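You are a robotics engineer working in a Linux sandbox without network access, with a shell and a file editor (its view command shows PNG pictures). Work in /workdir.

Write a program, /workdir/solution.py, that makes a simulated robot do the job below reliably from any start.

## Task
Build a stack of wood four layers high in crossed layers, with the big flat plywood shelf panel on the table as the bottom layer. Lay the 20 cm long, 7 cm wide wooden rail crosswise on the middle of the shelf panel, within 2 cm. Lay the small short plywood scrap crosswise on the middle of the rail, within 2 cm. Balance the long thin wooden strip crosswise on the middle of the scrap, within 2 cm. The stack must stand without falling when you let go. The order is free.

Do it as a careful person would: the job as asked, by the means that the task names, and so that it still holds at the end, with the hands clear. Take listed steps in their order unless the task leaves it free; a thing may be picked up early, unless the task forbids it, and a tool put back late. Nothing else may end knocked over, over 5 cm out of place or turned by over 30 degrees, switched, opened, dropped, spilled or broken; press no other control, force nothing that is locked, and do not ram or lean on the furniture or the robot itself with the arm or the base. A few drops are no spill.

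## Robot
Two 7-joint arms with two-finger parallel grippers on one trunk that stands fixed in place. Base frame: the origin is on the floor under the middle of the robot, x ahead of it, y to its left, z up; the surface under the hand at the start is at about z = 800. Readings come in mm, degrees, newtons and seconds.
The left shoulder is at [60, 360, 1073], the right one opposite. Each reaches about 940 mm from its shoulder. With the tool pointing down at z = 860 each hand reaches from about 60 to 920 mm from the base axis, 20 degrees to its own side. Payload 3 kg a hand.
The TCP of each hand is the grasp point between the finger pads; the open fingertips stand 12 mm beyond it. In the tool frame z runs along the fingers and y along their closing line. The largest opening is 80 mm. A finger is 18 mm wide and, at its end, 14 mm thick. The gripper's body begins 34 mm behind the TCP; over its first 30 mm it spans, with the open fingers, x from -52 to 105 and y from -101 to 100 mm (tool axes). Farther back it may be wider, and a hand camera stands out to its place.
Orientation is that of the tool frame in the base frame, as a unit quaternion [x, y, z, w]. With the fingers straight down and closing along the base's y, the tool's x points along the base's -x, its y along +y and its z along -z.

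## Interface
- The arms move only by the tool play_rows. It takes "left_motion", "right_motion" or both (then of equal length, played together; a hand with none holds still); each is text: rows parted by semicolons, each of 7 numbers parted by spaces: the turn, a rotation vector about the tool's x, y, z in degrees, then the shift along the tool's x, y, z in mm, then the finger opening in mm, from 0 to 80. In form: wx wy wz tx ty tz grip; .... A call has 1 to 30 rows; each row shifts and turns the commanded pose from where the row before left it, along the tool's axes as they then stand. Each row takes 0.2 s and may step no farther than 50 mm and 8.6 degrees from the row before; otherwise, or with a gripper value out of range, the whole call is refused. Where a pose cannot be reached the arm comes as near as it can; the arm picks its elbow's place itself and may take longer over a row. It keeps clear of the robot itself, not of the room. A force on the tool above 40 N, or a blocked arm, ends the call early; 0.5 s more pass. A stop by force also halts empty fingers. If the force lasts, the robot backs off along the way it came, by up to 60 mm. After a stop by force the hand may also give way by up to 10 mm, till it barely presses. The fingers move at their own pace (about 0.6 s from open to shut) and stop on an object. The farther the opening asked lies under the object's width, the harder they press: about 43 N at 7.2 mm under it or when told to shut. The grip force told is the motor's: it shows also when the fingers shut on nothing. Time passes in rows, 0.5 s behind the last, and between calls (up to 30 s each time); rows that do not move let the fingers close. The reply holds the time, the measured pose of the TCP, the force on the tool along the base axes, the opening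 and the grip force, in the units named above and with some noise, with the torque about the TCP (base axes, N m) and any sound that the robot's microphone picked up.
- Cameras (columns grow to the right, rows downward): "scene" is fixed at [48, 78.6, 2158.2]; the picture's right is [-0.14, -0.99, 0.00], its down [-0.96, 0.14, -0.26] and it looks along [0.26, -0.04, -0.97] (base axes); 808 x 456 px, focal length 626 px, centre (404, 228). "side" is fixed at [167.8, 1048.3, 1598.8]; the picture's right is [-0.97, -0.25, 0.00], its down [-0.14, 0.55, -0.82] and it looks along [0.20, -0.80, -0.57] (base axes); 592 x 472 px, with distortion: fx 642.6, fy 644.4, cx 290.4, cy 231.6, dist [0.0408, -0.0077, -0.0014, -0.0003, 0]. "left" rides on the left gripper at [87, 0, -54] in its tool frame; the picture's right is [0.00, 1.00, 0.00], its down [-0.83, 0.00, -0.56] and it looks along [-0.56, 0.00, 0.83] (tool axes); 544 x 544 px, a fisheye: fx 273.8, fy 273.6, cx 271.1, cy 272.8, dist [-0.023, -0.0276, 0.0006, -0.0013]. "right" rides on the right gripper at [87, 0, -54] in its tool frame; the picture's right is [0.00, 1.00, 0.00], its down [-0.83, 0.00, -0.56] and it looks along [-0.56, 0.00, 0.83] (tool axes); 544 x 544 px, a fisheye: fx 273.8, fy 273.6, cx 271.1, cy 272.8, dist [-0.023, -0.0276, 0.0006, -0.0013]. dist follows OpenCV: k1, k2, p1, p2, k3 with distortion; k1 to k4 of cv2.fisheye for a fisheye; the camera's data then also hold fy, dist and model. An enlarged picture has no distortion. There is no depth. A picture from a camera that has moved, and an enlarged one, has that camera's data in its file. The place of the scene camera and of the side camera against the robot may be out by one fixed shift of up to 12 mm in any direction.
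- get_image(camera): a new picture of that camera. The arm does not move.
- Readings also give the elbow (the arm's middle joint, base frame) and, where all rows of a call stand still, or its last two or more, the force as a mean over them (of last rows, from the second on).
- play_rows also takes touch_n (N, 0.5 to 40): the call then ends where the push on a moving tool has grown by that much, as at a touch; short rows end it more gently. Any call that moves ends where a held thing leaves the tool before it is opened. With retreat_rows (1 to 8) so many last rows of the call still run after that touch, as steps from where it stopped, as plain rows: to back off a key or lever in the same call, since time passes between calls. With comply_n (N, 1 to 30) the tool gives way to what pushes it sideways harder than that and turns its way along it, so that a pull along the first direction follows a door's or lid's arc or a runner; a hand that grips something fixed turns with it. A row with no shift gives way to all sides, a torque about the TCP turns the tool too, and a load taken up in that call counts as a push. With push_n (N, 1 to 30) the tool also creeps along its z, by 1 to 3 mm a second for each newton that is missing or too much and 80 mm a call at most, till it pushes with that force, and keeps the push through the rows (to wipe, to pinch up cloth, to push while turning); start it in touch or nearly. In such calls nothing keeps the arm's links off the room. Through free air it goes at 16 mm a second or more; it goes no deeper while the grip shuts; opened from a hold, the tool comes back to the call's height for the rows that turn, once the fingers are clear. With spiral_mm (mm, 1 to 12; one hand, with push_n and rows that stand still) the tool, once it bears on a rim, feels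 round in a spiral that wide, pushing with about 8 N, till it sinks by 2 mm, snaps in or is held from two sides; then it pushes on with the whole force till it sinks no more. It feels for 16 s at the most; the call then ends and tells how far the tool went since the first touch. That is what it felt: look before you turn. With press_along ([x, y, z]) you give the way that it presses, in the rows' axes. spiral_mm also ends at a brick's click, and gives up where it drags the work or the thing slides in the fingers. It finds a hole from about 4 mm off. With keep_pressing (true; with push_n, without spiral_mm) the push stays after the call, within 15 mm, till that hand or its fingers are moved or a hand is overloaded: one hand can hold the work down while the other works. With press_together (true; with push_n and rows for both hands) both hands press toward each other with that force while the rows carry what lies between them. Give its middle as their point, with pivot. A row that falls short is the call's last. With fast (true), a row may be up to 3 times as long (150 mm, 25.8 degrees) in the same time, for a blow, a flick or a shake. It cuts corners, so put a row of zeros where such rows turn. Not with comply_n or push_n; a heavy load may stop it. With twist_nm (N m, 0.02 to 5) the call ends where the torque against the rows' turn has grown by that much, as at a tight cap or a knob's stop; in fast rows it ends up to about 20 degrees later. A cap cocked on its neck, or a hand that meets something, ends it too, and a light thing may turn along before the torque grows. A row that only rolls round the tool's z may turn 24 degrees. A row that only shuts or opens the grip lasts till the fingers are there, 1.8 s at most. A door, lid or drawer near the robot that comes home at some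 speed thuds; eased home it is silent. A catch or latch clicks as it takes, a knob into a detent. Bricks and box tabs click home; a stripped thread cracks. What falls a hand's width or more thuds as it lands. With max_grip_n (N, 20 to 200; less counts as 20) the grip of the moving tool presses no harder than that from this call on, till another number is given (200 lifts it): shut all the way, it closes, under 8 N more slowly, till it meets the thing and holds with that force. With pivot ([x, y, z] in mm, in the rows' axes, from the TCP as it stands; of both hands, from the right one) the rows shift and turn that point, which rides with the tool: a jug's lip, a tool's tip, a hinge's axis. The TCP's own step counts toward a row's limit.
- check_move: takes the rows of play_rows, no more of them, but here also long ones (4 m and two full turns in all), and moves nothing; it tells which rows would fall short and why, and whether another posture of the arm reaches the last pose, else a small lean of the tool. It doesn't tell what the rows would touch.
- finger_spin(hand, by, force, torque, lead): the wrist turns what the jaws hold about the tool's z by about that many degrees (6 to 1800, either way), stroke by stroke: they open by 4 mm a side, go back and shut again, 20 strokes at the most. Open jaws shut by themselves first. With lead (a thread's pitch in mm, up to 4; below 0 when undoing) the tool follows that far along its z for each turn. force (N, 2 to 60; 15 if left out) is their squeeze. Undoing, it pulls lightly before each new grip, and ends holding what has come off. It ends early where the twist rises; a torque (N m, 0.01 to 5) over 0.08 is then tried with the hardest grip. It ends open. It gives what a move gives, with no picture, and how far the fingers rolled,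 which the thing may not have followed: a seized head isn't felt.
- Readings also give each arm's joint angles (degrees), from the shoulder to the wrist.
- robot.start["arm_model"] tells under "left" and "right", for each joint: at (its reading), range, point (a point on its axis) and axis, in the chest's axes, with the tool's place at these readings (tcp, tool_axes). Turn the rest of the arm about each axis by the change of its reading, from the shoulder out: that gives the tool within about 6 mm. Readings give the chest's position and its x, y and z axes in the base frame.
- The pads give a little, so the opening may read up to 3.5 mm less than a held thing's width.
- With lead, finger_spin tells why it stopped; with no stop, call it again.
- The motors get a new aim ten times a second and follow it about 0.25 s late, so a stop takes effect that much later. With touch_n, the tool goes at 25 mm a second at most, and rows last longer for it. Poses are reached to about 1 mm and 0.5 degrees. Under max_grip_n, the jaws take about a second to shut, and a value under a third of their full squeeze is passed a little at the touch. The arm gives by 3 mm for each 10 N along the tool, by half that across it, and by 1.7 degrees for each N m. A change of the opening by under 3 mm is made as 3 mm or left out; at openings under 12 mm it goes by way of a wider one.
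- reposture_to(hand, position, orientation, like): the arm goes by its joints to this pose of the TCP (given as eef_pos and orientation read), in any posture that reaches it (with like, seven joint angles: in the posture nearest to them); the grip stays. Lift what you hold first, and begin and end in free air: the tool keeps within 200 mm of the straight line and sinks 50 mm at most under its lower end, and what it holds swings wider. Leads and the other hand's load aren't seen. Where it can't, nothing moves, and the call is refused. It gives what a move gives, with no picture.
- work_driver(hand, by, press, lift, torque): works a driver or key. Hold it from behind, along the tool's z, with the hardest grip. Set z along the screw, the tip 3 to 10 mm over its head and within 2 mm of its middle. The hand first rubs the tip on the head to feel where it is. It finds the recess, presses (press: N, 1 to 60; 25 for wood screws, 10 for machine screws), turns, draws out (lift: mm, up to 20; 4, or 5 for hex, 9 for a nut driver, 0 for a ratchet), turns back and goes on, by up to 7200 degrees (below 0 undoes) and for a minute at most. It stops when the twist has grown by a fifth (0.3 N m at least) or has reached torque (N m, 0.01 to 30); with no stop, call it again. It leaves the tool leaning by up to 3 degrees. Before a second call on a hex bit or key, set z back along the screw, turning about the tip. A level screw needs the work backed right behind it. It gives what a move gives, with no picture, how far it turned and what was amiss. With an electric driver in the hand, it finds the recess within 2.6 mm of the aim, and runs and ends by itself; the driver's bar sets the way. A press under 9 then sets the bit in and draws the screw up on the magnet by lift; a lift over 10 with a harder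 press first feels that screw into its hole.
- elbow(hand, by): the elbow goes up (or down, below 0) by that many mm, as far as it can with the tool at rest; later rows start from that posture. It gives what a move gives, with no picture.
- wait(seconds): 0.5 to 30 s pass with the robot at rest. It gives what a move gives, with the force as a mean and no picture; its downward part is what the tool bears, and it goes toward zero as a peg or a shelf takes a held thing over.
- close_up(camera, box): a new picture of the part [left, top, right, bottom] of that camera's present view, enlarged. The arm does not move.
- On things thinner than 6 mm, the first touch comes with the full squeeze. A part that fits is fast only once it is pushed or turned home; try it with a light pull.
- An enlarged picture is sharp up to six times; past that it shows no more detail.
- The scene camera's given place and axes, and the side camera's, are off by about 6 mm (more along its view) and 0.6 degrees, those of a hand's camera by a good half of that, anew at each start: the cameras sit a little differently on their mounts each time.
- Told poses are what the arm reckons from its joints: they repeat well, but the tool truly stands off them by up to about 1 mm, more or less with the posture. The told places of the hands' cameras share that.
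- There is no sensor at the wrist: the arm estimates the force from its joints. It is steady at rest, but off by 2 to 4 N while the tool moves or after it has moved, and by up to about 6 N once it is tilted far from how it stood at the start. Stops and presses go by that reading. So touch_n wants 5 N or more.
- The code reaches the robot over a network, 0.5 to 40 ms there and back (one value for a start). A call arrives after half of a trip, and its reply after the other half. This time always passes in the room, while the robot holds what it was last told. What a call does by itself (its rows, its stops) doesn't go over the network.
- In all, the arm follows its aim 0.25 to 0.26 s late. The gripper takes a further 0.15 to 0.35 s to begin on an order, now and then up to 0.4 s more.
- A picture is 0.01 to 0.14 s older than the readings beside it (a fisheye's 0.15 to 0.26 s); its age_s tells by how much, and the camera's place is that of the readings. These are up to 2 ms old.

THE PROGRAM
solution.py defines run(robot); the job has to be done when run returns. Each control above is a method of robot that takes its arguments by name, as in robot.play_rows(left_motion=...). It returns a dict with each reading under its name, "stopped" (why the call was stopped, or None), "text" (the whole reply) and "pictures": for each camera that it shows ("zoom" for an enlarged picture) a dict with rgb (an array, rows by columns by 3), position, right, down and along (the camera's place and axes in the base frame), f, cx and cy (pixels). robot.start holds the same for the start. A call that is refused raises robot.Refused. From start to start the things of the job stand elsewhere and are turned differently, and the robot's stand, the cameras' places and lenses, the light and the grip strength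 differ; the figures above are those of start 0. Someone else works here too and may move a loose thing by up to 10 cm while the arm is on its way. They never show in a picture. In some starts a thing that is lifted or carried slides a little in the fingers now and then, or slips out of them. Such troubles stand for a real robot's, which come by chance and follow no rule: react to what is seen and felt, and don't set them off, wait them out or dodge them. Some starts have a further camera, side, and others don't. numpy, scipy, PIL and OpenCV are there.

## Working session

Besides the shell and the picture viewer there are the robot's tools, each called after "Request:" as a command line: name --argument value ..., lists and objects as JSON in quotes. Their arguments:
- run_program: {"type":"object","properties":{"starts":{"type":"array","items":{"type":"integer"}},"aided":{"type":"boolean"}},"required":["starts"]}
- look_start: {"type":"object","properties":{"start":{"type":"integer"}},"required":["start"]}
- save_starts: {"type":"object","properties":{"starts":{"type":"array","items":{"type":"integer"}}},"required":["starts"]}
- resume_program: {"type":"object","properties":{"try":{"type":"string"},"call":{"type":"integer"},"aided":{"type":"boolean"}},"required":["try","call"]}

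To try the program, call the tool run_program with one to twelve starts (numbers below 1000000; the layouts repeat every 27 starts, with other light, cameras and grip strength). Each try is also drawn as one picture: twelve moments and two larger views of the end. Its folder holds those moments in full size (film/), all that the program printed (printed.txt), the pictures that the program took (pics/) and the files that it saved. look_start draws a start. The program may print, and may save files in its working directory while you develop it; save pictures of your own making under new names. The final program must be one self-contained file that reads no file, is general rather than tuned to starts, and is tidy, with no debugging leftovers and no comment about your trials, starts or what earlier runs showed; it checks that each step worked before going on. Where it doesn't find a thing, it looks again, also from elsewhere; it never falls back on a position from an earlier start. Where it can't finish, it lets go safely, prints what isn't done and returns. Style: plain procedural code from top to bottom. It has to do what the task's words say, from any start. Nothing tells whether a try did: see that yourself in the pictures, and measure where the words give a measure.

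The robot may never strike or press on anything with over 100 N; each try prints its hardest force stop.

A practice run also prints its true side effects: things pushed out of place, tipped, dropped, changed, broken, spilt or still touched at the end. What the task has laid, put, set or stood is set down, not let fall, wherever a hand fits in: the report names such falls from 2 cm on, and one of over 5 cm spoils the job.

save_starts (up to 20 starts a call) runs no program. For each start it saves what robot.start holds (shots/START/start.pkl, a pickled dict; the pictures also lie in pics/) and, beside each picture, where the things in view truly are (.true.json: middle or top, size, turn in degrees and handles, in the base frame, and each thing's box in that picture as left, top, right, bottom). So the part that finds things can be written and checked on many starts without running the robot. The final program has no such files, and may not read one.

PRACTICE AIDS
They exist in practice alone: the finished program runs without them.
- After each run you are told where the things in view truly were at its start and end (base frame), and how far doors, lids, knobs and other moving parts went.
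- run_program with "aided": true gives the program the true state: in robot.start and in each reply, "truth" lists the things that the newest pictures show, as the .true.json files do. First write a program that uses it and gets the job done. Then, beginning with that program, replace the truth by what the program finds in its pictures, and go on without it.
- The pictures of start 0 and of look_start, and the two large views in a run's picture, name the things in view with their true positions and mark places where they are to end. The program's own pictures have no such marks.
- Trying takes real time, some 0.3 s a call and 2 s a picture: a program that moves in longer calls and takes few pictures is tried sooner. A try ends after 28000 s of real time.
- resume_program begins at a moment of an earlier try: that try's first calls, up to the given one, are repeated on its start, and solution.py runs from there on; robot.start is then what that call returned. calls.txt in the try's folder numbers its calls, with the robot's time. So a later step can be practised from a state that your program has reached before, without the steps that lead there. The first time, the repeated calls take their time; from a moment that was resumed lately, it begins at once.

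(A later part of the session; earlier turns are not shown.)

Request:
run_program --starts '[731204,58213,904417,342871,17395,660028,275539,819962,493106]'

```text
start 731204: the program ran to its end; ended at 240 s after 139 calls; force stops 0; side effects: none; picture: runs/038_start731204/film.png
truly, at the start (base frame, mm): fir rail middle [311.0, 138.0, 809.0], turned -180.0 degrees; plywood shelf panel middle [360.0, -170.0, 809.0], turned 90.0 degrees; plywood scrap middle [571.0, 265.0, 809.0], turned 180.0 degrees; fir trim strip middle [416.0, 356.0, 806.0], turned 180.0 degrees; brad nailer middle [556.0, 59.0, 966.0], turned 78.0 degrees; beige brad nailer trigger middle [550.0, 31.0, 960.0], slid to -0.0 (shut 0.0, open 7.0); pack two left latch middle [506.0, 17.0, 824.0], turned to -0.0 degrees (shut 0.0, open 8.0); beige brad nailer depth dial middle [597.0, 149.0, 1068.0], turned to 90.0 degrees (shut 0.0, open 180.0); beige brad nailer safety tip middle [582.0, 182.0, 1058.0], slid to -0.0 (shut 0.0, open 7.0); battery pack middle [545.0, 9.0, 821.0], turned 78.0 degrees; screw carton lid middle [656.0, 217.0, 1035.0], turned to 147.1 degrees (shut 0.0, open 175.0); pack two right latch middle [584.0, 1.0, 824.0], turned to -0.0 degrees (shut 0.0, open 8.0); tape measure middle [515.0, 165.0, 833.0], turned 160.0 degrees; beige impact driver square bit middle [677.0, 42.0, 1008.0], turned to 0.0 degrees (shut 0.0, open 360.0); screw carton second flap middle [749.0, 243.0, 1023.0], turned to 36.0 degrees (shut 0.0, open 170.0); glue bottle middle [645.0, -56.0, 817.0], turned -12.0 degrees
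truly, at the end (base frame, mm): fir rail middle [359.0, -169.0, 827.0], turned -180.0 degrees; plywood shelf panel middle [360.0, -170.0, 809.0], turned 90.0 degrees; plywood scrap middle [359.0, -169.0, 845.0], turned 90.0 degrees; fir trim strip middle [358.0, -169.0, 860.0], turned -180.0 degrees; beige brad nailer trigger middle [550.0, 31.0, 960.0], slid to -0.0 (shut 0.0, open 7.0); brad nailer middle [556.0, 59.0, 966.0], turned 78.0 degrees; pack two left latch middle [506.0, 17.0, 824.0], turned to -0.0 degrees (shut 0.0, open 8.0); battery pack middle [545.0, 9.0, 821.0], turned 78.0 degrees; pack two right latch middle [584.0, 1.0, 824.0], turned to -0.0 degrees (shut 0.0, open 8.0); beige brad nailer depth dial middle [597.0, 149.0, 1068.0], turned to 90.0 degrees (shut 0.0, open 180.0); beige impact driver square bit middle [677.0, 42.0, 1008.0], turned to 0.0 degrees (shut 0.0, open 360.0); glue bottle middle [645.0, -56.0, 817.0], turned -12.0 degrees; beige brad nailer safety tip middle [582.0, 182.0, 1058.0], slid to -0.0 (shut 0.0, open 7.0); tape measure middle [515.0, 165.0, 833.0], turned 160.0 degrees; beige impact driver direction switch middle [733.0, -61.0, 971.0], slid to 4.0 (shut -4.0, open 4.0); glue bottle cap middle [659.0, 10.0, 817.0], turned -12.0 degrees
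truly, parts that move: beige brad nailer trigger slides from 0 (shut) to 7 (open) mm: -0 at the start, -0 to -0 on the way, -0 at the end; pack two left latch turns from 0 (shut) to 8 (open) degrees: -0 at the start, -0 to -0 on the way, -0 at the end; beige brad nailer depth dial turns from 0 (shut) to 180 (open) degrees: 90 at the start, 90 to 90 on the way, 90 at the end; beige brad nailer safety tip slides from 0 (shut) to 7 (open) mm: -0 at the start, -0 to -0 on the way, -0 at the end; screw carton lid turns from 0 (shut) to 175 (open) degrees: 147.1 at the start, 147.1 to 147.1 on the way, 147.1 at the end; pack two right latch turns from 0 (shut) to 8 (open) degrees: -0 at the start, -0 to -0 on the way, -0 at the end; beige impact driver square bit turns from 0 (shut) to 360 (open) degrees: 0 at the start, 0 to 0 on the way, 0 at the end; screw carton second flap turns from 0 (shut) to 170 (open) degrees: 36 at the start, 36 to 36 on the way, 36 at the end
The stack stands.

start 58213: the program ran to its end; ended at 240 s after 137 calls; force stops 0; side effects: none; picture: runs/038_start58213/film.png
truly, at the start (base frame, mm): fir rail middle [376.0, 134.0, 809.0], turned -180.0 degrees; plywood shelf panel middle [410.0, -170.0, 809.0], turned 90.0 degrees; plywood scrap middle [698.0, 368.0, 809.0], turned -180.0 degrees; fir trim strip middle [431.0, 366.0, 806.0], turned 180.0 degrees; brad nailer middle [606.0, 59.0, 966.0], turned 78.0 degrees; beige impact driver square bit middle [727.0, 42.0, 1008.0], turned to 0.0 degrees (shut 0.0, open 360.0); beige brad nailer trigger middle [600.0, 31.0, 960.0], slid to -0.0 (shut 0.0, open 7.0); beige brad nailer depth dial middle [647.0, 149.0, 1068.0], turned to 90.0 degrees (shut 0.0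, open 180.0); beige impact driver direction switch middle [783.0, -61.0, 971.0], slid to 4.0 (shut -4.0, open 4.0); impact driver middle [788.0, -61.0, 942.0], turned 120.0 degrees; beige impact driver trigger middle [785.0, -57.0, 949.0], slid to -0.0 (shut 0.0, open 7.0); beige brad nailer safety tip middle [632.0, 182.0, 1058.0], slid to -0.0 (shut 0.0, open 7.0); screw carton first flap middle [778.0, 147.0, 1030.0], turned to 55.0 degrees (shut 0.0, open 170.0); screw carton lid middle [706.0, 217.0, 1035.0], turned to 147.1 degrees (shut 0.0, open 175.0); battery pack middle [595.0, 9.0, 821.0], turned 78.0 degrees; glue bottle cap middle [709.0, 10.0, 817.0], turned -12.0 degrees
truly, at the end (base frame, mm): fir rail middle [410.0, -168.0, 827.0], turned 180.0 degrees; plywood shelf panel middle [410.0, -170.0, 809.0], turned 90.0 degrees; plywood scrap middle [409.0, -171.0, 845.0], turned 90.0 degrees; fir trim strip middle [408.0, -171.0, 860.0], turned -180.0 degrees; beige brad nailer trigger middle [600.0, 31.0, 960.0], slid to -0.0 (shut 0.0, open 7.0); brad nailer middle [606.0, 59.0, 966.0], turned 78.0 degrees; pack two left latch middle [556.0, 17.0, 824.0], turned to -0.0 degrees (shut 0.0, open 8.0); battery pack middle [595.0, 9.0, 821.0], turned 78.0 degrees; beige brad nailer depth dial middle [647.0, 149.0, 1068.0], turned to 90.0 degrees (shut 0.0, open 180.0); beige impact driver square bit middle [727.0, 42.0, 1008.0], turned to 0.0 degrees (shut 0.0, open 360.0); glue bottle middle [695.0, -56.0, 817.0], turned -12.0 degrees; beige brad nailer safety tip middle [632.0, 182.0, 1058.0], slid to -0.0 (shut 0.0, open 7.0); tape measure middle [565.0, 165.0, 833.0], turned 160.0 degrees; beige impact driver direction switch middle [783.0, -61.0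, 971.0], slid to 4.0 (shut -4.0, open 4.0); glue bottle cap middle [709.0, 10.0, 817.0], turned -12.0 degrees; beige impact driver trigger middle [785.0, -57.0, 949.0], slid to -0.0 (shut 0.0, open 7.0)
truly, parts that move: beige impact driver square bit turns from 0 (shut) to 360 (open) degrees: 0 at the start, 0 to 0 on the way, 0 at the end; beige brad nailer trigger slides from 0 (shut) to 7 (open) mm: -0 at the start, -0 to -0 on the way, -0 at the end; beige brad nailer depth dial turns from 0 (shut) to 180 (open) degrees: 90 at the start, 90 to 90 on the way, 90 at the end; beige impact driver direction switch slides from -4 (shut) to 4 (open) mm: 4 at the start, 4 to 4 on the way, 4 at the end; beige impact driver trigger slides from 0 (shut) to 7 (open) mm: -0 at the start, -0 to -0 on the way, -0 at the end; beige brad nailer safety tip slides from 0 (shut) to 7 (open) mm: -0 at the start, -0 to -0 on the way, -0 at the end; screw carton first flap turns from 0 (shut) to 170 (open) degrees: 55 at the start, 55 to 55 on the way, 55 at the end; screw carton lid turns from 0 (shut) to 175 (open) degrees: 147.1 at the start, 147.1 to 147.1 on the way, 147.1 at the end
The stack stands.

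start 904417: the program ran to its end; ended at 291 s after 159 calls; force stops 0; side effects: none; picture: runs/038_start904417/film.png
truly, at the start (base frame, mm): fir rail middle [485.0, 298.0, 809.0], turned -180.0 degrees; plywood shelf panel middle [360.0, -170.0, 809.0], turned 90.0 degrees; plywood scrap middle [718.0, 362.0, 809.0], turned 180.0 degrees; fir trim strip middle [349.0, 361.0, 806.0], turned 180.0 degrees; brad nailer middle [556.0, 59.0, 966.0], turned 78.0 degrees; beige brad nailer trigger middle [550.0, 31.0, 960.0], slid to -0.0 (shut 0.0, open 7.0); beige brad nailer depth dial middle [597.0, 149.0, 1068.0], turned to 90.0 degrees (shut 0.0, open 180.0); beige brad nailer safety tip middle [582.0, 182.0, 1058.0], slid to -0.0 (shut 0.0, open 7.0); pack two left latch middle [506.0, 17.0, 824.0], turned to -0.0 degrees (shut 0.0, open 8.0); battery pack middle [545.0, 9.0, 821.0], turned 78.0 degrees; beige impact driver square bit middle [677.0, 42.0, 1008.0], turned to 0.0 degrees (shut 0.0, open 360.0); tape measure middle [515.0, 165.0, 833.0], turned 160.0 degrees; screw carton lid middle [656.0, 217.0, 1035.0], turned to 147.1 degrees (shut 0.0, open 175.0); screw carton first flap middle [728.0, 147.0, 1030.0], turned to 55.0 degrees (shut 0.0, open 170.0); screw carton second flap middle [749.0, 243.0, 1023.0], turned to 36.0 degrees (shut 0.0, open 170.0); glue bottle cap middle [659.0, 10.0, 817.0], turned -12.0 degrees
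truly, at the end (base frame, mm): fir rail middle [359.0, -171.0, 827.0], turned 180.0 degrees; plywood shelf panel middle [360.0, -170.0, 809.0], turned 90.0 degrees; plywood scrap middle [358.0, -172.0, 845.0], turned 90.0 degrees; fir trim strip middle [357.0, -172.0, 860.0], turned -180.0 degrees; beige brad nailer trigger middle [550.0, 31.0, 960.0], slid to -0.0 (shut 0.0, open 7.0); brad nailer middle [556.0, 59.0, 966.0], turned 78.0 degrees; pack two left latch middle [506.0, 17.0, 824.0], turned to -0.0 degrees (shut 0.0, open 8.0); battery pack middle [545.0, 9.0, 821.0], turned 78.0 degrees; beige brad nailer depth dial middle [597.0, 149.0, 1068.0], turned to 90.0 degrees (shut 0.0, open 180.0); beige impact driver square bit middle [677.0, 42.0, 1008.0], turned to 0.0 degrees (shut 0.0, open 360.0); glue bottle middle [645.0, -56.0, 817.0], turned -12.0 degrees; beige brad nailer safety tip middle [582.0, 182.0, 1058.0], slid to -0.0 (shut 0.0, open 7.0); tape measure middle [515.0, 165.0, 833.0], turned 160.0 degrees; beige impact driver direction switch middle [733.0, -61.0, 971.0], slid to 4.0 (shut -4.0, open 4.0); glue bottle cap middle [659.0, 10.0, 817.0], turned -12.0 degrees; beige impact driver trigger middle [735.0, -57.0, 949.0], slid to -0.0 (shut 0.0, open 7.0)
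truly, parts that move: beige brad nailer trigger slides from 0 (shut) to 7 (open) mm: -0 at the start, -0 to -0 on the way, -0 at the end; beige brad nailer depth dial turns from 0 (shut) to 180 (open) degrees: 90 at the start, 90 to 90 on the way, 90 at the end; beige brad nailer safety tip slides from 0 (shut) to 7 (open) mm: -0 at the start, -0 to -0 on the way, -0 at the end; pack two left latch turns from 0 (shut) to 8 (open) degrees: -0 at the start, -0 to -0 on the way, -0 at the end; beige impact driver square bit turns from 0 (shut) to 360 (open) degrees: 0 at the start, 0 to 0 on the way, 0 at the end; screw carton lid turns from 0 (shut) to 175 (open) degrees: 147.1 at the start, 147.1 to 147.1 on the way, 147.1 at the end; screw carton first flap turns from 0 (shut) to 170 (open) degrees: 55 at the start, 55 to 55 on the way, 55 at the end; screw carton second flap turns from 0 (shut) to 170 (open) degrees: 36 at the start, 36 to 36 on the way, 36 at the end
The stack stands.

start 342871: the program ran to its end; ended at 357 s after 211 calls; force stops 0; side effects: none; picture: runs/038_start342871/film.png
truly, at the start (base frame, mm): fir rail middle [485.0, 298.0, 809.0], turned -180.0 degrees; plywood shelf panel middle [360.0, -170.0, 809.0], turned 90.0 degrees; plywood scrap middle [718.0, 362.0, 809.0], turned -180.0 degrees; fir trim strip middle [349.0, 361.0, 806.0], turned -180.0 degrees; brad nailer middle [556.0, 60.0, 966.0], turned 78.0 degrees; beige brad nailer trigger middle [550.0, 32.0, 960.0], slid to -0.0 (shut 0.0, open 7.0); beige brad nailer depth dial middle [597.0, 149.0, 1068.0], turned to 90.0 degrees (shut 0.0, open 180.0); beige brad nailer safety tip middle [582.0, 182.0, 1058.0], slid to -0.0 (shut 0.0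, open 7.0); beige impact driver square bit middle [677.0, 42.0, 1008.0], turned to 0.0 degrees (shut 0.0, open 360.0); pack two left latch middle [506.0, 17.0, 824.0], turned to -0.0 degrees (shut 0.0, open 8.0); screw carton lid middle [656.0, 217.0, 1035.0], turned to 147.1 degrees (shut 0.0, open 175.0); battery pack middle [545.0, 9.0, 821.0], turned 78.0 degrees; pack two right latch middle [584.0, 1.0, 824.0], turned to -0.0 degrees (shut 0.0, open 8.0); screw carton first flap middle [728.0, 148.0, 1030.0], turned to 55.0 degrees (shut 0.0, open 170.0); tape measure middle [515.0, 165.0, 833.0], turned 160.0 degrees; beige impact driver trigger middle [736.0, -56.0, 949.0], slid to -0.0 (shut 0.0, open 7.0)
truly, at the end (base frame, mm): fir rail middle [361.0, -170.0, 827.0], turned -180.0 degrees; plywood shelf panel middle [360.0, -170.0, 809.0], turned 90.0 degrees; plywood scrap middle [362.0, -172.0, 845.0], turned 90.0 degrees; fir trim strip middle [361.0, -172.0, 860.0], turned -179.0 degrees; beige brad nailer trigger middle [550.0, 32.0, 960.0], slid to -0.0 (shut 0.0, open 7.0); brad nailer middle [556.0, 60.0, 966.0], turned 78.0 degrees; pack two left latch middle [506.0, 17.0, 824.0], turned to -0.0 degrees (shut 0.0, open 8.0); battery pack middle [545.0, 9.0, 821.0], turned 78.0 degrees; pack two right latch middle [584.0, 1.0, 824.0], turned to -0.0 degrees (shut 0.0, open 8.0); beige brad nailer depth dial middle [597.0, 149.0, 1068.0], turned to 90.0 degrees (shut 0.0, open 180.0); beige impact driver square bit middle [677.0, 42.0, 1008.0], turned to 0.0 degrees (shut 0.0, open 360.0); glue bottle middle [645.0, -55.0, 817.0], turned -12.0 degrees; beige brad nailer safety tip middle [582.0, 182.0, 1058.0], slid to -0.0 (shut 0.0, open 7.0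); tape measure middle [515.0, 165.0, 833.0], turned 160.0 degrees; glue bottle cap middle [659.0, 11.0, 817.0], turned -12.0 degrees; beige impact driver trigger middle [736.0, -56.0, 949.0], slid to -0.0 (shut 0.0, open 7.0)
truly, parts that move: beige brad nailer trigger slides from 0 (shut) to 7 (open) mm: -0 at the start, -0 to -0 on the way, -0 at the end; beige brad nailer depth dial turns from 0 (shut) to 180 (open) degrees: 90 at the start, 90 to 90 on the way, 90 at the end; beige brad nailer safety tip slides from 0 (shut) to 7 (open) mm: -0 at the start, -0 to -0 on the way, -0 at the end; beige impact driver square bit turns from 0 (shut) to 360 (open) degrees: 0 at the start, 0 to 0 on the way, 0 at the end; pack two left latch turns from 0 (shut) to 8 (open) degrees: -0 at the start, -0 to -0 on the way, -0 at the end; screw carton lid turns from 0 (shut) to 175 (open) degrees: 147.1 at the start, 147.1 to 147.1 on the way, 147.1 at the end; pack two right latch turns from 0 (shut) to 8 (open) degrees: -0 at the start, -0 to -0 on the way, -0 at the end; screw carton first flap turns from 0 (shut) to 170 (open) degrees: 55 at the start, 55 to 55 on the way, 55 at the end
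The stack stands.

start 17395: the program ran to its end; ended at 258 s after 152 calls; force stops 0; side effects: none; picture: runs/038_start17395/film.png
truly, at the start (base frame, mm): fir rail middle [406.0, 396.0, 809.0], turned -180.0 degrees; plywood shelf panel middle [367.0, -100.0, 809.0], turned 94.0 degrees; plywood scrap middle [614.0, 377.0, 809.0], turned 180.0 degrees; fir trim strip middle [535.0, 298.0, 806.0], turned 180.0 degrees; beige brad nailer trigger middle [600.0, 81.0, 960.0], slid to -0.0 (shut 0.0, open 7.0); brad nailer middle [606.0, 109.0, 966.0], turned 78.0 degrees; pack two left latch middle [556.0, 67.0, 824.0], turned to -0.0 degrees (shut 0.0, open 8.0); battery pack middle [595.0, 59.0, 821.0], turned 78.0 degrees; pack two right latch middle [634.0, 51.0, 824.0], turned to -0.0 degrees (shut 0.0, open 8.0); beige impact driver square bit middle [727.0, 92.0, 1008.0], turned to 0.0 degrees (shut 0.0, open 360.0); beige brad nailer depth dial middle [647.0, 199.0, 1068.0], turned to 90.0 degrees (shut 0.0, open 180.0); beige brad nailer safety tip middle [632.0, 232.0, 1058.0], slid to -0.0 (shut 0.0, open 7.0); glue bottle middle [695.0, -6.0, 817.0], turned -12.0 degrees; tape measure middle [565.0, 215.0, 833.0], turned 160.0 degrees; glue bottle cap middle [709.0, 60.0, 817.0], turned -12.0 degrees; beige impact driver trigger middle [785.0, -7.0, 949.0], slid to -0.0 (shut 0.0, open 7.0)
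truly, at the end (base frame, mm): fir rail middle [367.0, -100.0, 827.0], turned -175.0 degrees; plywood shelf panel middle [367.0, -100.0, 809.0], turned 94.0 degrees; plywood scrap middle [369.0, -99.0, 845.0], turned 95.0 degrees; fir trim strip middle [369.0, -99.0, 860.0], turned -175.0 degrees; beige brad nailer trigger middle [600.0, 81.0, 960.0], slid to -0.0 (shut 0.0, open 7.0); brad nailer middle [606.0, 109.0, 966.0], turned 78.0 degrees; pack two left latch middle [556.0, 67.0, 824.0], turned to -0.0 degrees (shut 0.0, open 8.0); battery pack middle [595.0, 59.0, 821.0], turned 78.0 degrees; pack two right latch middle [634.0, 51.0, 824.0], turned to -0.0 degrees (shut 0.0, open 8.0); beige brad nailer depth dial middle [647.0, 199.0, 1068.0], turned to 90.0 degrees (shut 0.0, open 180.0); beige brad nailer safety tip middle [632.0, 232.0, 1058.0], slid to -0.0 (shut 0.0, open 7.0); tape measure middle [565.0, 215.0, 833.0], turned 160.0 degrees; beige impact driver square bit middle [727.0, 92.0, 1008.0], turned to 0.0 degrees (shut 0.0, open 360.0); glue bottle middle [695.0, -6.0, 817.0], turned -12.0 degrees; glue bottle cap middle [709.0, 60.0, 817.0], turned -12.0 degrees; beige impact driver trigger middle [785.0, -7.0, 949.0], slid to -0.0 (shut 0.0, open 7.0)
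truly, parts that move: beige brad nailer trigger slides from 0 (shut) to 7 (open) mm: -0 at the start, -0 to -0 on the way, -0 at the end; pack two left latch turns from 0 (shut) to 8 (open) degrees: -0 at the start, -0 to -0 on the way, -0 at the end; pack two right latch turns from 0 (shut) to 8 (open) degrees: -0 at the start, -0 to -0 on the way, -0 at the end; beige impact driver square bit turns from 0 (shut) to 360 (open) degrees: 0 at the start, 0 to 0 on the way, 0 at the end; beige brad nailer depth dial turns from 0 (shut) to 180 (open) degrees: 90 at the start, 90 to 90 on the way, 90 at the end; beige brad nailer safety tip slides from 0 (shut) to 7 (open) mm: -0 at the start, -0 to -0 on the way, -0 at the end; beige impact driver trigger slides from 0 (shut) to 7 (open) mm: -0 at the start, -0 to -0 on the way, -0 at the end; screw carton lid turns from 0 (shut) to 175 (open) degrees: 147.1 at the start, 147.1 to 147.1 on the way, 147.1 at the end
The stack stands.

start 660028: the program ran to its end; ended at 248 s after 148 calls; force stops 0; side effects: none; picture: runs/038_start660028/film.png
truly, at the start (base frame, mm): fir rail middle [291.0, 195.0, 809.0], turned -180.0 degrees; plywood shelf panel middle [360.0, -120.0, 809.0], turned 90.0 degrees; plywood scrap middle [536.0, 287.0, 809.0], turned -180.0 degrees; fir trim strip middle [489.0, 365.0, 806.0], turned -180.0 degrees; brad nailer middle [556.0, 110.0, 966.0], turned 78.0 degrees; beige brad nailer trigger middle [550.0, 82.0, 960.0], slid to -0.0 (shut 0.0, open 7.0); pack two left latch middle [506.0, 67.0, 824.0], turned to -0.0 degrees (shut 0.0, open 8.0); beige brad nailer safety tip middle [582.0, 232.0, 1058.0], slid to -0.0 (shut 0.0, open 7.0); battery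 pack middle [545.0, 59.0, 821.0], turned 78.0 degrees; beige brad nailer depth dial middle [597.0, 199.0, 1068.0], turned to 90.0 degrees (shut 0.0, open 180.0); pack two right latch middle [584.0, 51.0, 824.0], turned to -0.0 degrees (shut 0.0, open 8.0); beige impact driver square bit middle [677.0, 92.0, 1008.0], turned to 0.0 degrees (shut 0.0, open 360.0); screw carton lid middle [656.0, 267.0, 1035.0], turned to 147.1 degrees (shut 0.0, open 175.0); tape measure middle [515.0, 215.0, 833.0], turned 160.0 degrees; glue bottle middle [645.0, -5.0, 817.0], turned -12.0 degrees; glue bottle cap middle [659.0, 61.0, 817.0], turned -12.0 degrees
truly, at the end (base frame, mm): fir rail middle [362.0, -119.0, 827.0], turned -180.0 degrees; plywood shelf panel middle [360.0, -120.0, 809.0], turned 90.0 degrees; plywood scrap middle [362.0, -121.0, 845.0], turned 91.0 degrees; fir trim strip middle [361.0, -121.0, 860.0], turned -180.0 degrees; beige brad nailer trigger middle [550.0, 82.0, 960.0], slid to -0.0 (shut 0.0, open 7.0); brad nailer middle [556.0, 110.0, 966.0], turned 78.0 degrees; pack two left latch middle [506.0, 67.0, 824.0], turned to -0.0 degrees (shut 0.0, open 8.0); battery pack middle [545.0, 59.0, 821.0], turned 78.0 degrees; pack two right latch middle [584.0, 51.0, 824.0], turned to -0.0 degrees (shut 0.0, open 8.0); beige brad nailer depth dial middle [597.0, 199.0, 1068.0], turned to 90.0 degrees (shut 0.0, open 180.0); beige impact driver square bit middle [677.0, 92.0, 1008.0], turned to 0.0 degrees (shut 0.0, open 360.0); glue bottle middle [645.0, -5.0, 817.0], turned -12.0 degrees; beige brad nailer safety tip middle [582.0, 232.0, 1058.0], slid to -0.0 (shut 0.0, open 7.0); tape measure middle [515.0, 215.0, 833.0], turned 160.0 degrees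; beige impact driver direction switch middle [733.0, -11.0, 971.0], slid to 4.0 (shut -4.0, open 4.0); glue bottle cap middle [659.0, 61.0, 817.0], turned -12.0 degrees
truly, parts that move: beige brad nailer trigger slides from 0 (shut) to 7 (open) mm: -0 at the start, -0 to -0 on the way, -0 at the end; pack two left latch turns from 0 (shut) to 8 (open) degrees: -0 at the start, -0 to -0 on the way, -0 at the end; beige brad nailer safety tip slides from 0 (shut) to 7 (open) mm: -0 at the start, -0 to -0 on the way, -0 at the end; beige brad nailer depth dial turns from 0 (shut) to 180 (open) degrees: 90 at the start, 90 to 90 on the way, 90 at the end; pack two right latch turns from 0 (shut) to 8 (open) degrees: -0 at the start, -0 to -0 on the way, -0 at the end; beige impact driver square bit turns from 0 (shut) to 360 (open) degrees: 0 at the start, 0 to 0 on the way, 0 at the end; screw carton lid turns from 0 (shut) to 175 (open) degrees: 147.1 at the start, 147.1 to 147.1 on the way, 147.1 at the end; screw carton second flap turns from 0 (shut) to 170 (open) degrees: 36 at the start, 36 to 36 on the way, 36 at the end
The stack stands.

start 275539: the program ran to its end; ended at 287 s after 159 calls; force stops 0; side effects: none; picture: runs/038_start275539/film.png
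truly, at the start (base frame, mm): fir rail middle [426.0, 297.0, 809.0], turned -180.0 degrees; plywood shelf panel middle [372.0, -119.0, 809.0], turned 89.0 degrees; plywood scrap middle [716.0, 356.0, 809.0], turned 180.0 degrees; fir trim strip middle [457.0, 233.0, 806.0], turned 180.0 degrees; brad nailer middle [606.0, 59.0, 966.0], turned 78.0 degrees; beige brad nailer trigger middle [600.0, 31.0, 960.0], slid to -0.0 (shut 0.0, open 7.0); pack two left latch middle [556.0, 17.0, 824.0], turned to -0.0 degrees (shut 0.0, open 8.0); beige brad nailer safety tip middle [632.0, 182.0, 1058.0], slid to -0.0 (shut 0.0, open 7.0); battery pack middle [595.0, 9.0, 821.0], turned 78.0 degrees; beige brad nailer depth dial middle [647.0, 149.0, 1068.0], turned to 90.0 degrees (shut 0.0, open 180.0); screw carton lid middle [706.0, 217.0, 1035.0], turned to 147.1 degrees (shut 0.0, open 175.0); tape measure middle [565.0, 165.0, 833.0], turned 160.0 degrees; pack two right latch middle [634.0, 1.0, 824.0], turned to -0.0 degrees (shut 0.0, open 8.0); beige impact driver square bit middle [727.0, 42.0, 1008.0], turned to 0.0 degrees (shut 0.0, open 360.0); glue bottle middle [695.0, -56.0, 817.0], turned -12.0 degrees; screw carton second flap middle [799.0, 243.0, 1023.0], turned to 36.0 degrees (shut 0.0, open 170.0)
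truly, at the end (base frame, mm): fir rail middle [370.0, -119.0, 827.0], turned 179.0 degrees; plywood shelf panel middle [372.0, -119.0, 809.0], turned 89.0 degrees; plywood scrap middle [369.0, -120.0, 845.0], turned 89.0 degrees; fir trim strip middle [370.0, -119.0, 860.0], turned 179.0 degrees; brad nailer middle [606.0, 59.0, 966.0], turned 78.0 degrees; pack two left latch middle [556.0, 17.0, 824.0], turned to -0.0 degrees (shut 0.0, open 8.0); battery pack middle [595.0, 9.0, 821.0], turned 78.0 degrees; pack two right latch middle [634.0, 1.0, 824.0], turned to -0.0 degrees (shut 0.0, open 8.0); beige brad nailer depth dial middle [647.0, 149.0, 1068.0], turned to 90.0 degrees (shut 0.0, open 180.0); beige brad nailer safety tip middle [632.0, 182.0, 1058.0], slid to -0.0 (shut 0.0, open 7.0); tape measure middle [565.0, 165.0, 833.0], turned 160.0 degrees; beige impact driver square bit middle [727.0, 42.0, 1008.0], turned to 0.0 degrees (shut 0.0, open 360.0); glue bottle middle [695.0, -56.0, 817.0], turned -12.0 degrees; glue bottle cap middle [709.0, 10.0, 817.0], turned -12.0 degrees; beige impact driver trigger middle [785.0, -57.0, 949.0], slid to -0.0 (shut 0.0, open 7.0); screw carton lid middle [706.0, 217.0, 1035.0], turned to 147.1 degrees (shut 0.0, open 175.0)
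truly, parts that move: beige brad nailer trigger slides from 0 (shut) to 7 (open) mm: -0 at the start, -0 to -0 on the way, -0 at the end; pack two left latch turns from 0 (shut) to 8 (open) degrees: -0 at the start, -0 to -0 on the way, -0 at the end; beige brad nailer safety tip slides from 0 (shut) to 7 (open) mm: -0 at the start, -0 to -0 on the way, -0 at the end; beige brad nailer depth dial turns from 0 (shut) to 180 (open) degrees: 90 at the start, 90 to 90 on the way, 90 at the end; screw carton lid turns from 0 (shut) to 175 (open) degrees: 147.1 at the start, 147.1 to 147.1 on the way, 147.1 at the end; pack two right latch turns from 0 (shut) to 8 (open) degrees: -0 at the start, -0 to -0 on the way, -0 at the end; beige impact driver square bit turns from 0 (shut) to 360 (open) degrees: 0 at the start, 0 to 0 on the way, 0 at the end; screw carton second flap turns from 0 (shut) to 170 (open) degrees: 36 at the start, 36 to 36 on the way, 36 at the end
The stack stands.

start 819962: the program ran to its end; ended at 220 s after 126 calls; force stops 0; side effects: none; picture: runs/038_start819962/film.png
truly, at the start (base frame, mm): fir rail middle [332.0, 202.0, 809.0], turned -180.0 degrees; plywood shelf panel middle [333.0, -171.0, 809.0], turned 94.0 degrees; plywood scrap middle [425.0, 366.0, 809.0], turned -180.0 degrees; fir trim strip middle [437.0, 290.0, 806.0], turned 180.0 degrees; beige brad nailer trigger middle [550.0, 31.0, 960.0], slid to -0.0 (shut 0.0, open 7.0); brad nailer middle [556.0, 59.0, 966.0], turned 78.0 degrees; pack two left latch middle [506.0, 17.0, 824.0], turned to -0.0 degrees (shut 0.0, open 8.0); battery pack middle [545.0, 9.0, 821.0], turned 78.0 degrees; pack two right latch middle [584.0, 1.0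, 824.0], turned to -0.0 degrees (shut 0.0, open 8.0); beige brad nailer depth dial middle [597.0, 149.0, 1068.0], turned to 90.0 degrees (shut 0.0, open 180.0); beige brad nailer safety tip middle [582.0, 182.0, 1058.0], slid to -0.0 (shut 0.0, open 7.0); tape measure middle [515.0, 165.0, 833.0], turned 160.0 degrees; beige impact driver square bit middle [677.0, 42.0, 1008.0], turned to 0.0 degrees (shut 0.0, open 360.0); glue bottle middle [645.0, -56.0, 817.0], turned -12.0 degrees; glue bottle cap middle [659.0, 10.0, 817.0], turned -12.0 degrees; screw carton lid middle [656.0, 217.0, 1035.0], turned to 147.1 degrees (shut 0.0, open 175.0)
truly, at the end (base frame, mm): fir rail middle [330.0, -170.0, 827.0], turned -176.0 degrees; plywood shelf panel middle [333.0, -171.0, 809.0], turned 94.0 degrees; plywood scrap middle [331.0, -170.0, 845.0], turned 94.0 degrees; fir trim strip middle [329.0, -170.0, 860.0], turned -176.0 degrees; beige brad nailer trigger middle [550.0, 31.0, 960.0], slid to -0.0 (shut 0.0, open 7.0); brad nailer middle [556.0, 59.0, 966.0], turned 78.0 degrees; pack two left latch middle [506.0, 17.0, 824.0], turned to -0.0 degrees (shut 0.0, open 8.0); battery pack middle [545.0, 9.0, 821.0], turned 78.0 degrees; pack two right latch middle [584.0, 1.0, 824.0], turned to -0.0 degrees (shut 0.0, open 8.0); beige brad nailer depth dial middle [597.0, 149.0, 1068.0], turned to 90.0 degrees (shut 0.0, open 180.0); beige impact driver square bit middle [677.0, 42.0, 1008.0], turned to 0.0 degrees (shut 0.0, open 360.0); beige brad nailer safety tip middle [582.0, 182.0, 1058.0], slid to -0.0 (shut 0.0, open 7.0); tape measure middle [515.0, 165.0, 833.0], turned 160.0 degrees; glue bottle middle [645.0, -56.0, 817.0], turned -12.0 degrees;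 glue bottle cap middle [659.0, 10.0, 817.0], turned -12.0 degrees; beige impact driver direction switch middle [733.0, -61.0, 971.0], slid to 4.0 (shut -4.0, open 4.0)
truly, parts that move: beige brad nailer trigger slides from 0 (shut) to 7 (open) mm: -0 at the start, -0 to -0 on the way, -0 at the end; pack two left latch turns from 0 (shut) to 8 (open) degrees: -0 at the start, -0 to -0 on the way, -0 at the end; pack two right latch turns from 0 (shut) to 8 (open) degrees: -0 at the start, -0 to -0 on the way, -0 at the end; beige brad nailer depth dial turns from 0 (shut) to 180 (open) degrees: 90 at the start, 90 to 90 on the way, 90 at the end; beige brad nailer safety tip slides from 0 (shut) to 7 (open) mm: -0 at the start, -0 to -0 on the way, -0 at the end; beige impact driver square bit turns from 0 (shut) to 360 (open) degrees: 0 at the start, 0 to 0 on the way, 0 at the end; screw carton lid turns from 0 (shut) to 175 (open) degrees: 147.1 at the start, 147.1 to 147.1 on the way, 147.1 at the end; screw carton second flap turns from 0 (shut) to 170 (open) degrees: 36 at the start, 36 to 36 on the way, 36 at the end
The stack stands.

start 493106: the program ran to its end; ended at 261 s after 144 calls; force stops 0; side effects: none; picture: runs/038_start493106/film.png
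truly, at the start (base frame, mm): fir rail middle [327.0, 213.0, 809.0], turned -180.0 degrees; plywood shelf panel middle [315.0, -116.0, 809.0], turned 89.0 degrees; plywood scrap middle [605.0, 265.0, 809.0], turned 180.0 degrees; fir trim strip middle [329.0, 368.0, 806.0], turned 180.0 degrees; brad nailer middle [556.0, 59.0, 966.0], turned 78.0 degrees; beige brad nailer trigger middle [550.0, 31.0, 960.0], slid to -0.0 (shut 0.0, open 7.0); beige impact driver square bit middle [677.0, 42.0, 1008.0], turned to 0.0 degrees (shut 0.0, open 360.0); beige brad nailer depth dial middle [597.0, 149.0, 1068.0], turned to 90.0 degrees (shut 0.0, open 180.0); beige brad nailer safety tip middle [582.0, 182.0, 1058.0], slid to -0.0 (shut 0.0, open 7.0); pack two left latch middle [506.0, 17.0, 824.0], turned to -0.0 degrees (shut 0.0, open 8.0); battery pack middle [545.0, 9.0, 821.0], turned 78.0 degrees; beige impact driver direction switch middle [733.0, -61.0, 971.0], slid to 4.0 (shut -4.0, open 4.0); beige impact driver trigger middle [735.0, -57.0, 949.0], slid to -0.0 (shut 0.0, open 7.0); impact driver middle [738.0, -61.0, 942.0], turned 120.0 degrees; glue bottle middle [645.0, -56.0, 817.0], turned -12.0 degrees; screw carton lid middle [656.0, 217.0, 1035.0], turned to 147.1 degrees (shut 0.0, open 175.0)
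truly, at the end (base frame, mm): fir rail middle [317.0, -115.0, 827.0], turned 178.0 degrees; plywood shelf panel middle [315.0, -116.0, 809.0], turned 89.0 degrees; plywood scrap middle [315.0, -118.0, 845.0], turned 88.0 degrees; fir trim strip middle [315.0, -118.0, 860.0], turned 178.0 degrees; brad nailer middle [556.0, 59.0, 966.0], turned 78.0 degrees; pack two left latch middle [506.0, 17.0, 824.0], turned to -0.0 degrees (shut 0.0, open 8.0); battery pack middle [545.0, 9.0, 821.0], turned 78.0 degrees; beige brad nailer depth dial middle [597.0, 149.0, 1068.0], turned to 90.0 degrees (shut 0.0, open 180.0); beige brad nailer safety tip middle [582.0, 182.0, 1058.0], slid to -0.0 (shut 0.0, open 7.0); tape measure middle [515.0, 165.0, 833.0], turned 160.0 degrees; beige impact driver square bit middle [677.0, 42.0, 1008.0], turned to 0.0 degrees (shut 0.0, open 360.0); glue bottle middle [645.0, -56.0, 817.0], turned -12.0 degrees; glue bottle cap middle [659.0, 10.0, 817.0], turned -12.0 degrees; beige impact driver direction switch middle [733.0, -61.0, 971.0], slid to 4.0 (shut -4.0, open 4.0); beige impact driver trigger middle [735.0, -57.0, 949.0], slid to -0.0 (shut 0.0, open 7.0); screw carton lid middle [656.0, 217.0, 1035.0], turned to 147.1 degrees (shut 0.0, open 175.0)
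truly, parts that move: beige brad nailer trigger slides from 0 (shut) to 7 (open) mm: -0 at the start, -0 to -0 on the way, -0 at the end; beige impact driver square bit turns from 0 (shut) to 360 (open) degrees: 0 at the start, 0 to 0 on the way, 0 at the end; beige brad nailer depth dial turns from 0 (shut) to 180 (open) degrees: 90 at the start, 90 to 90 on the way, 90 at the end; beige brad nailer safety tip slides from 0 (shut) to 7 (open) mm: -0 at the start, -0 to -0 on the way, -0 at the end; pack two left latch turns from 0 (shut) to 8 (open) degrees: -0 at the start, -0 to -0 on the way, -0 at the end; beige impact driver direction switch slides from -4 (shut) to 4 (open) mm: 4 at the start, 4 to 4 on the way, 4 at the end; beige impact driver trigger slides from 0 (shut) to 7 (open) mm: -0 at the start, -0 to -0 on the way, -0 at the end; screw carton lid turns from 0 (shut) to 175 (open) degrees: 147.1 at the start, 147.1 to 147.1 on the way, 147.1 at the end
The stack stands.
```

```bash
cd /workdir; cmp solution.py dev/old/final_3.py && echo same; head -5 runs/038_start342871/calls.txt | cut -c1-300; ls runs/038_start342871; echo; cat runs/03[5-8]_*/calls.txt | grep -i -E "thud|left the|leaves|slip|drop|lost|fell" | cut -c1-260 | head; echo; cat runs/03[5-8]_*/printed.txt | sort | uniq -c; cat runs/03[5-8]_*/calls.txt | grep -i -o -E "stopped[^;]{0,60}" | sed 's/[0-9.]\+/N/g' | sort | uniq -c | sort -rn | head
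```

```text
same
1 2.0 s play_rows
2 8.5 s play_rows
3 9.2 s play_rows
4 11.1 s play_rows
5 12.1 s wait
calls.txt
film
film.png
pics
printed.txt
solution.py


     36 The stack stands.
```

View /workdir/runs/038_start342871/film.png

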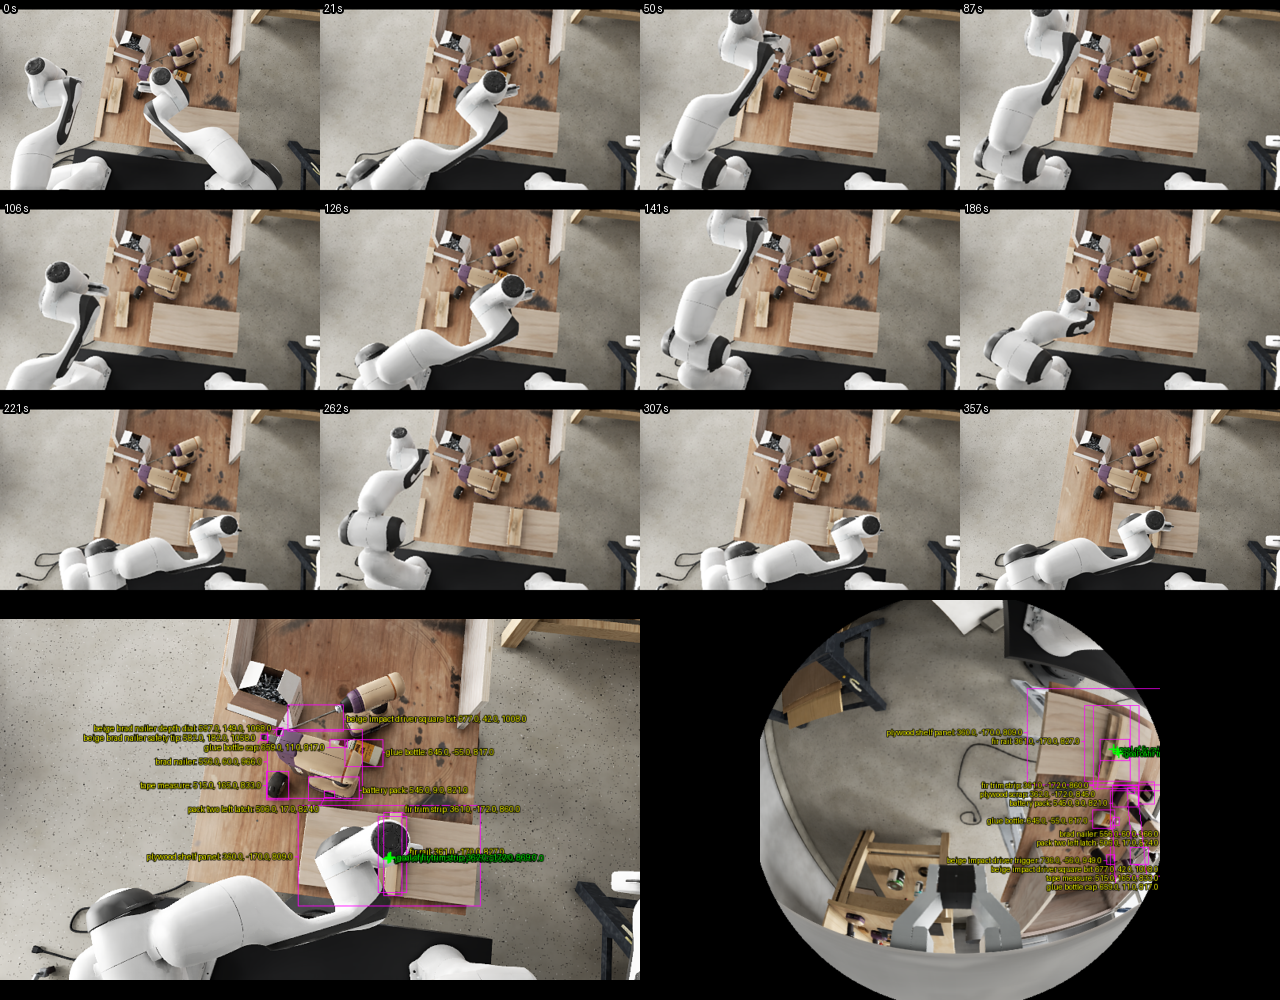

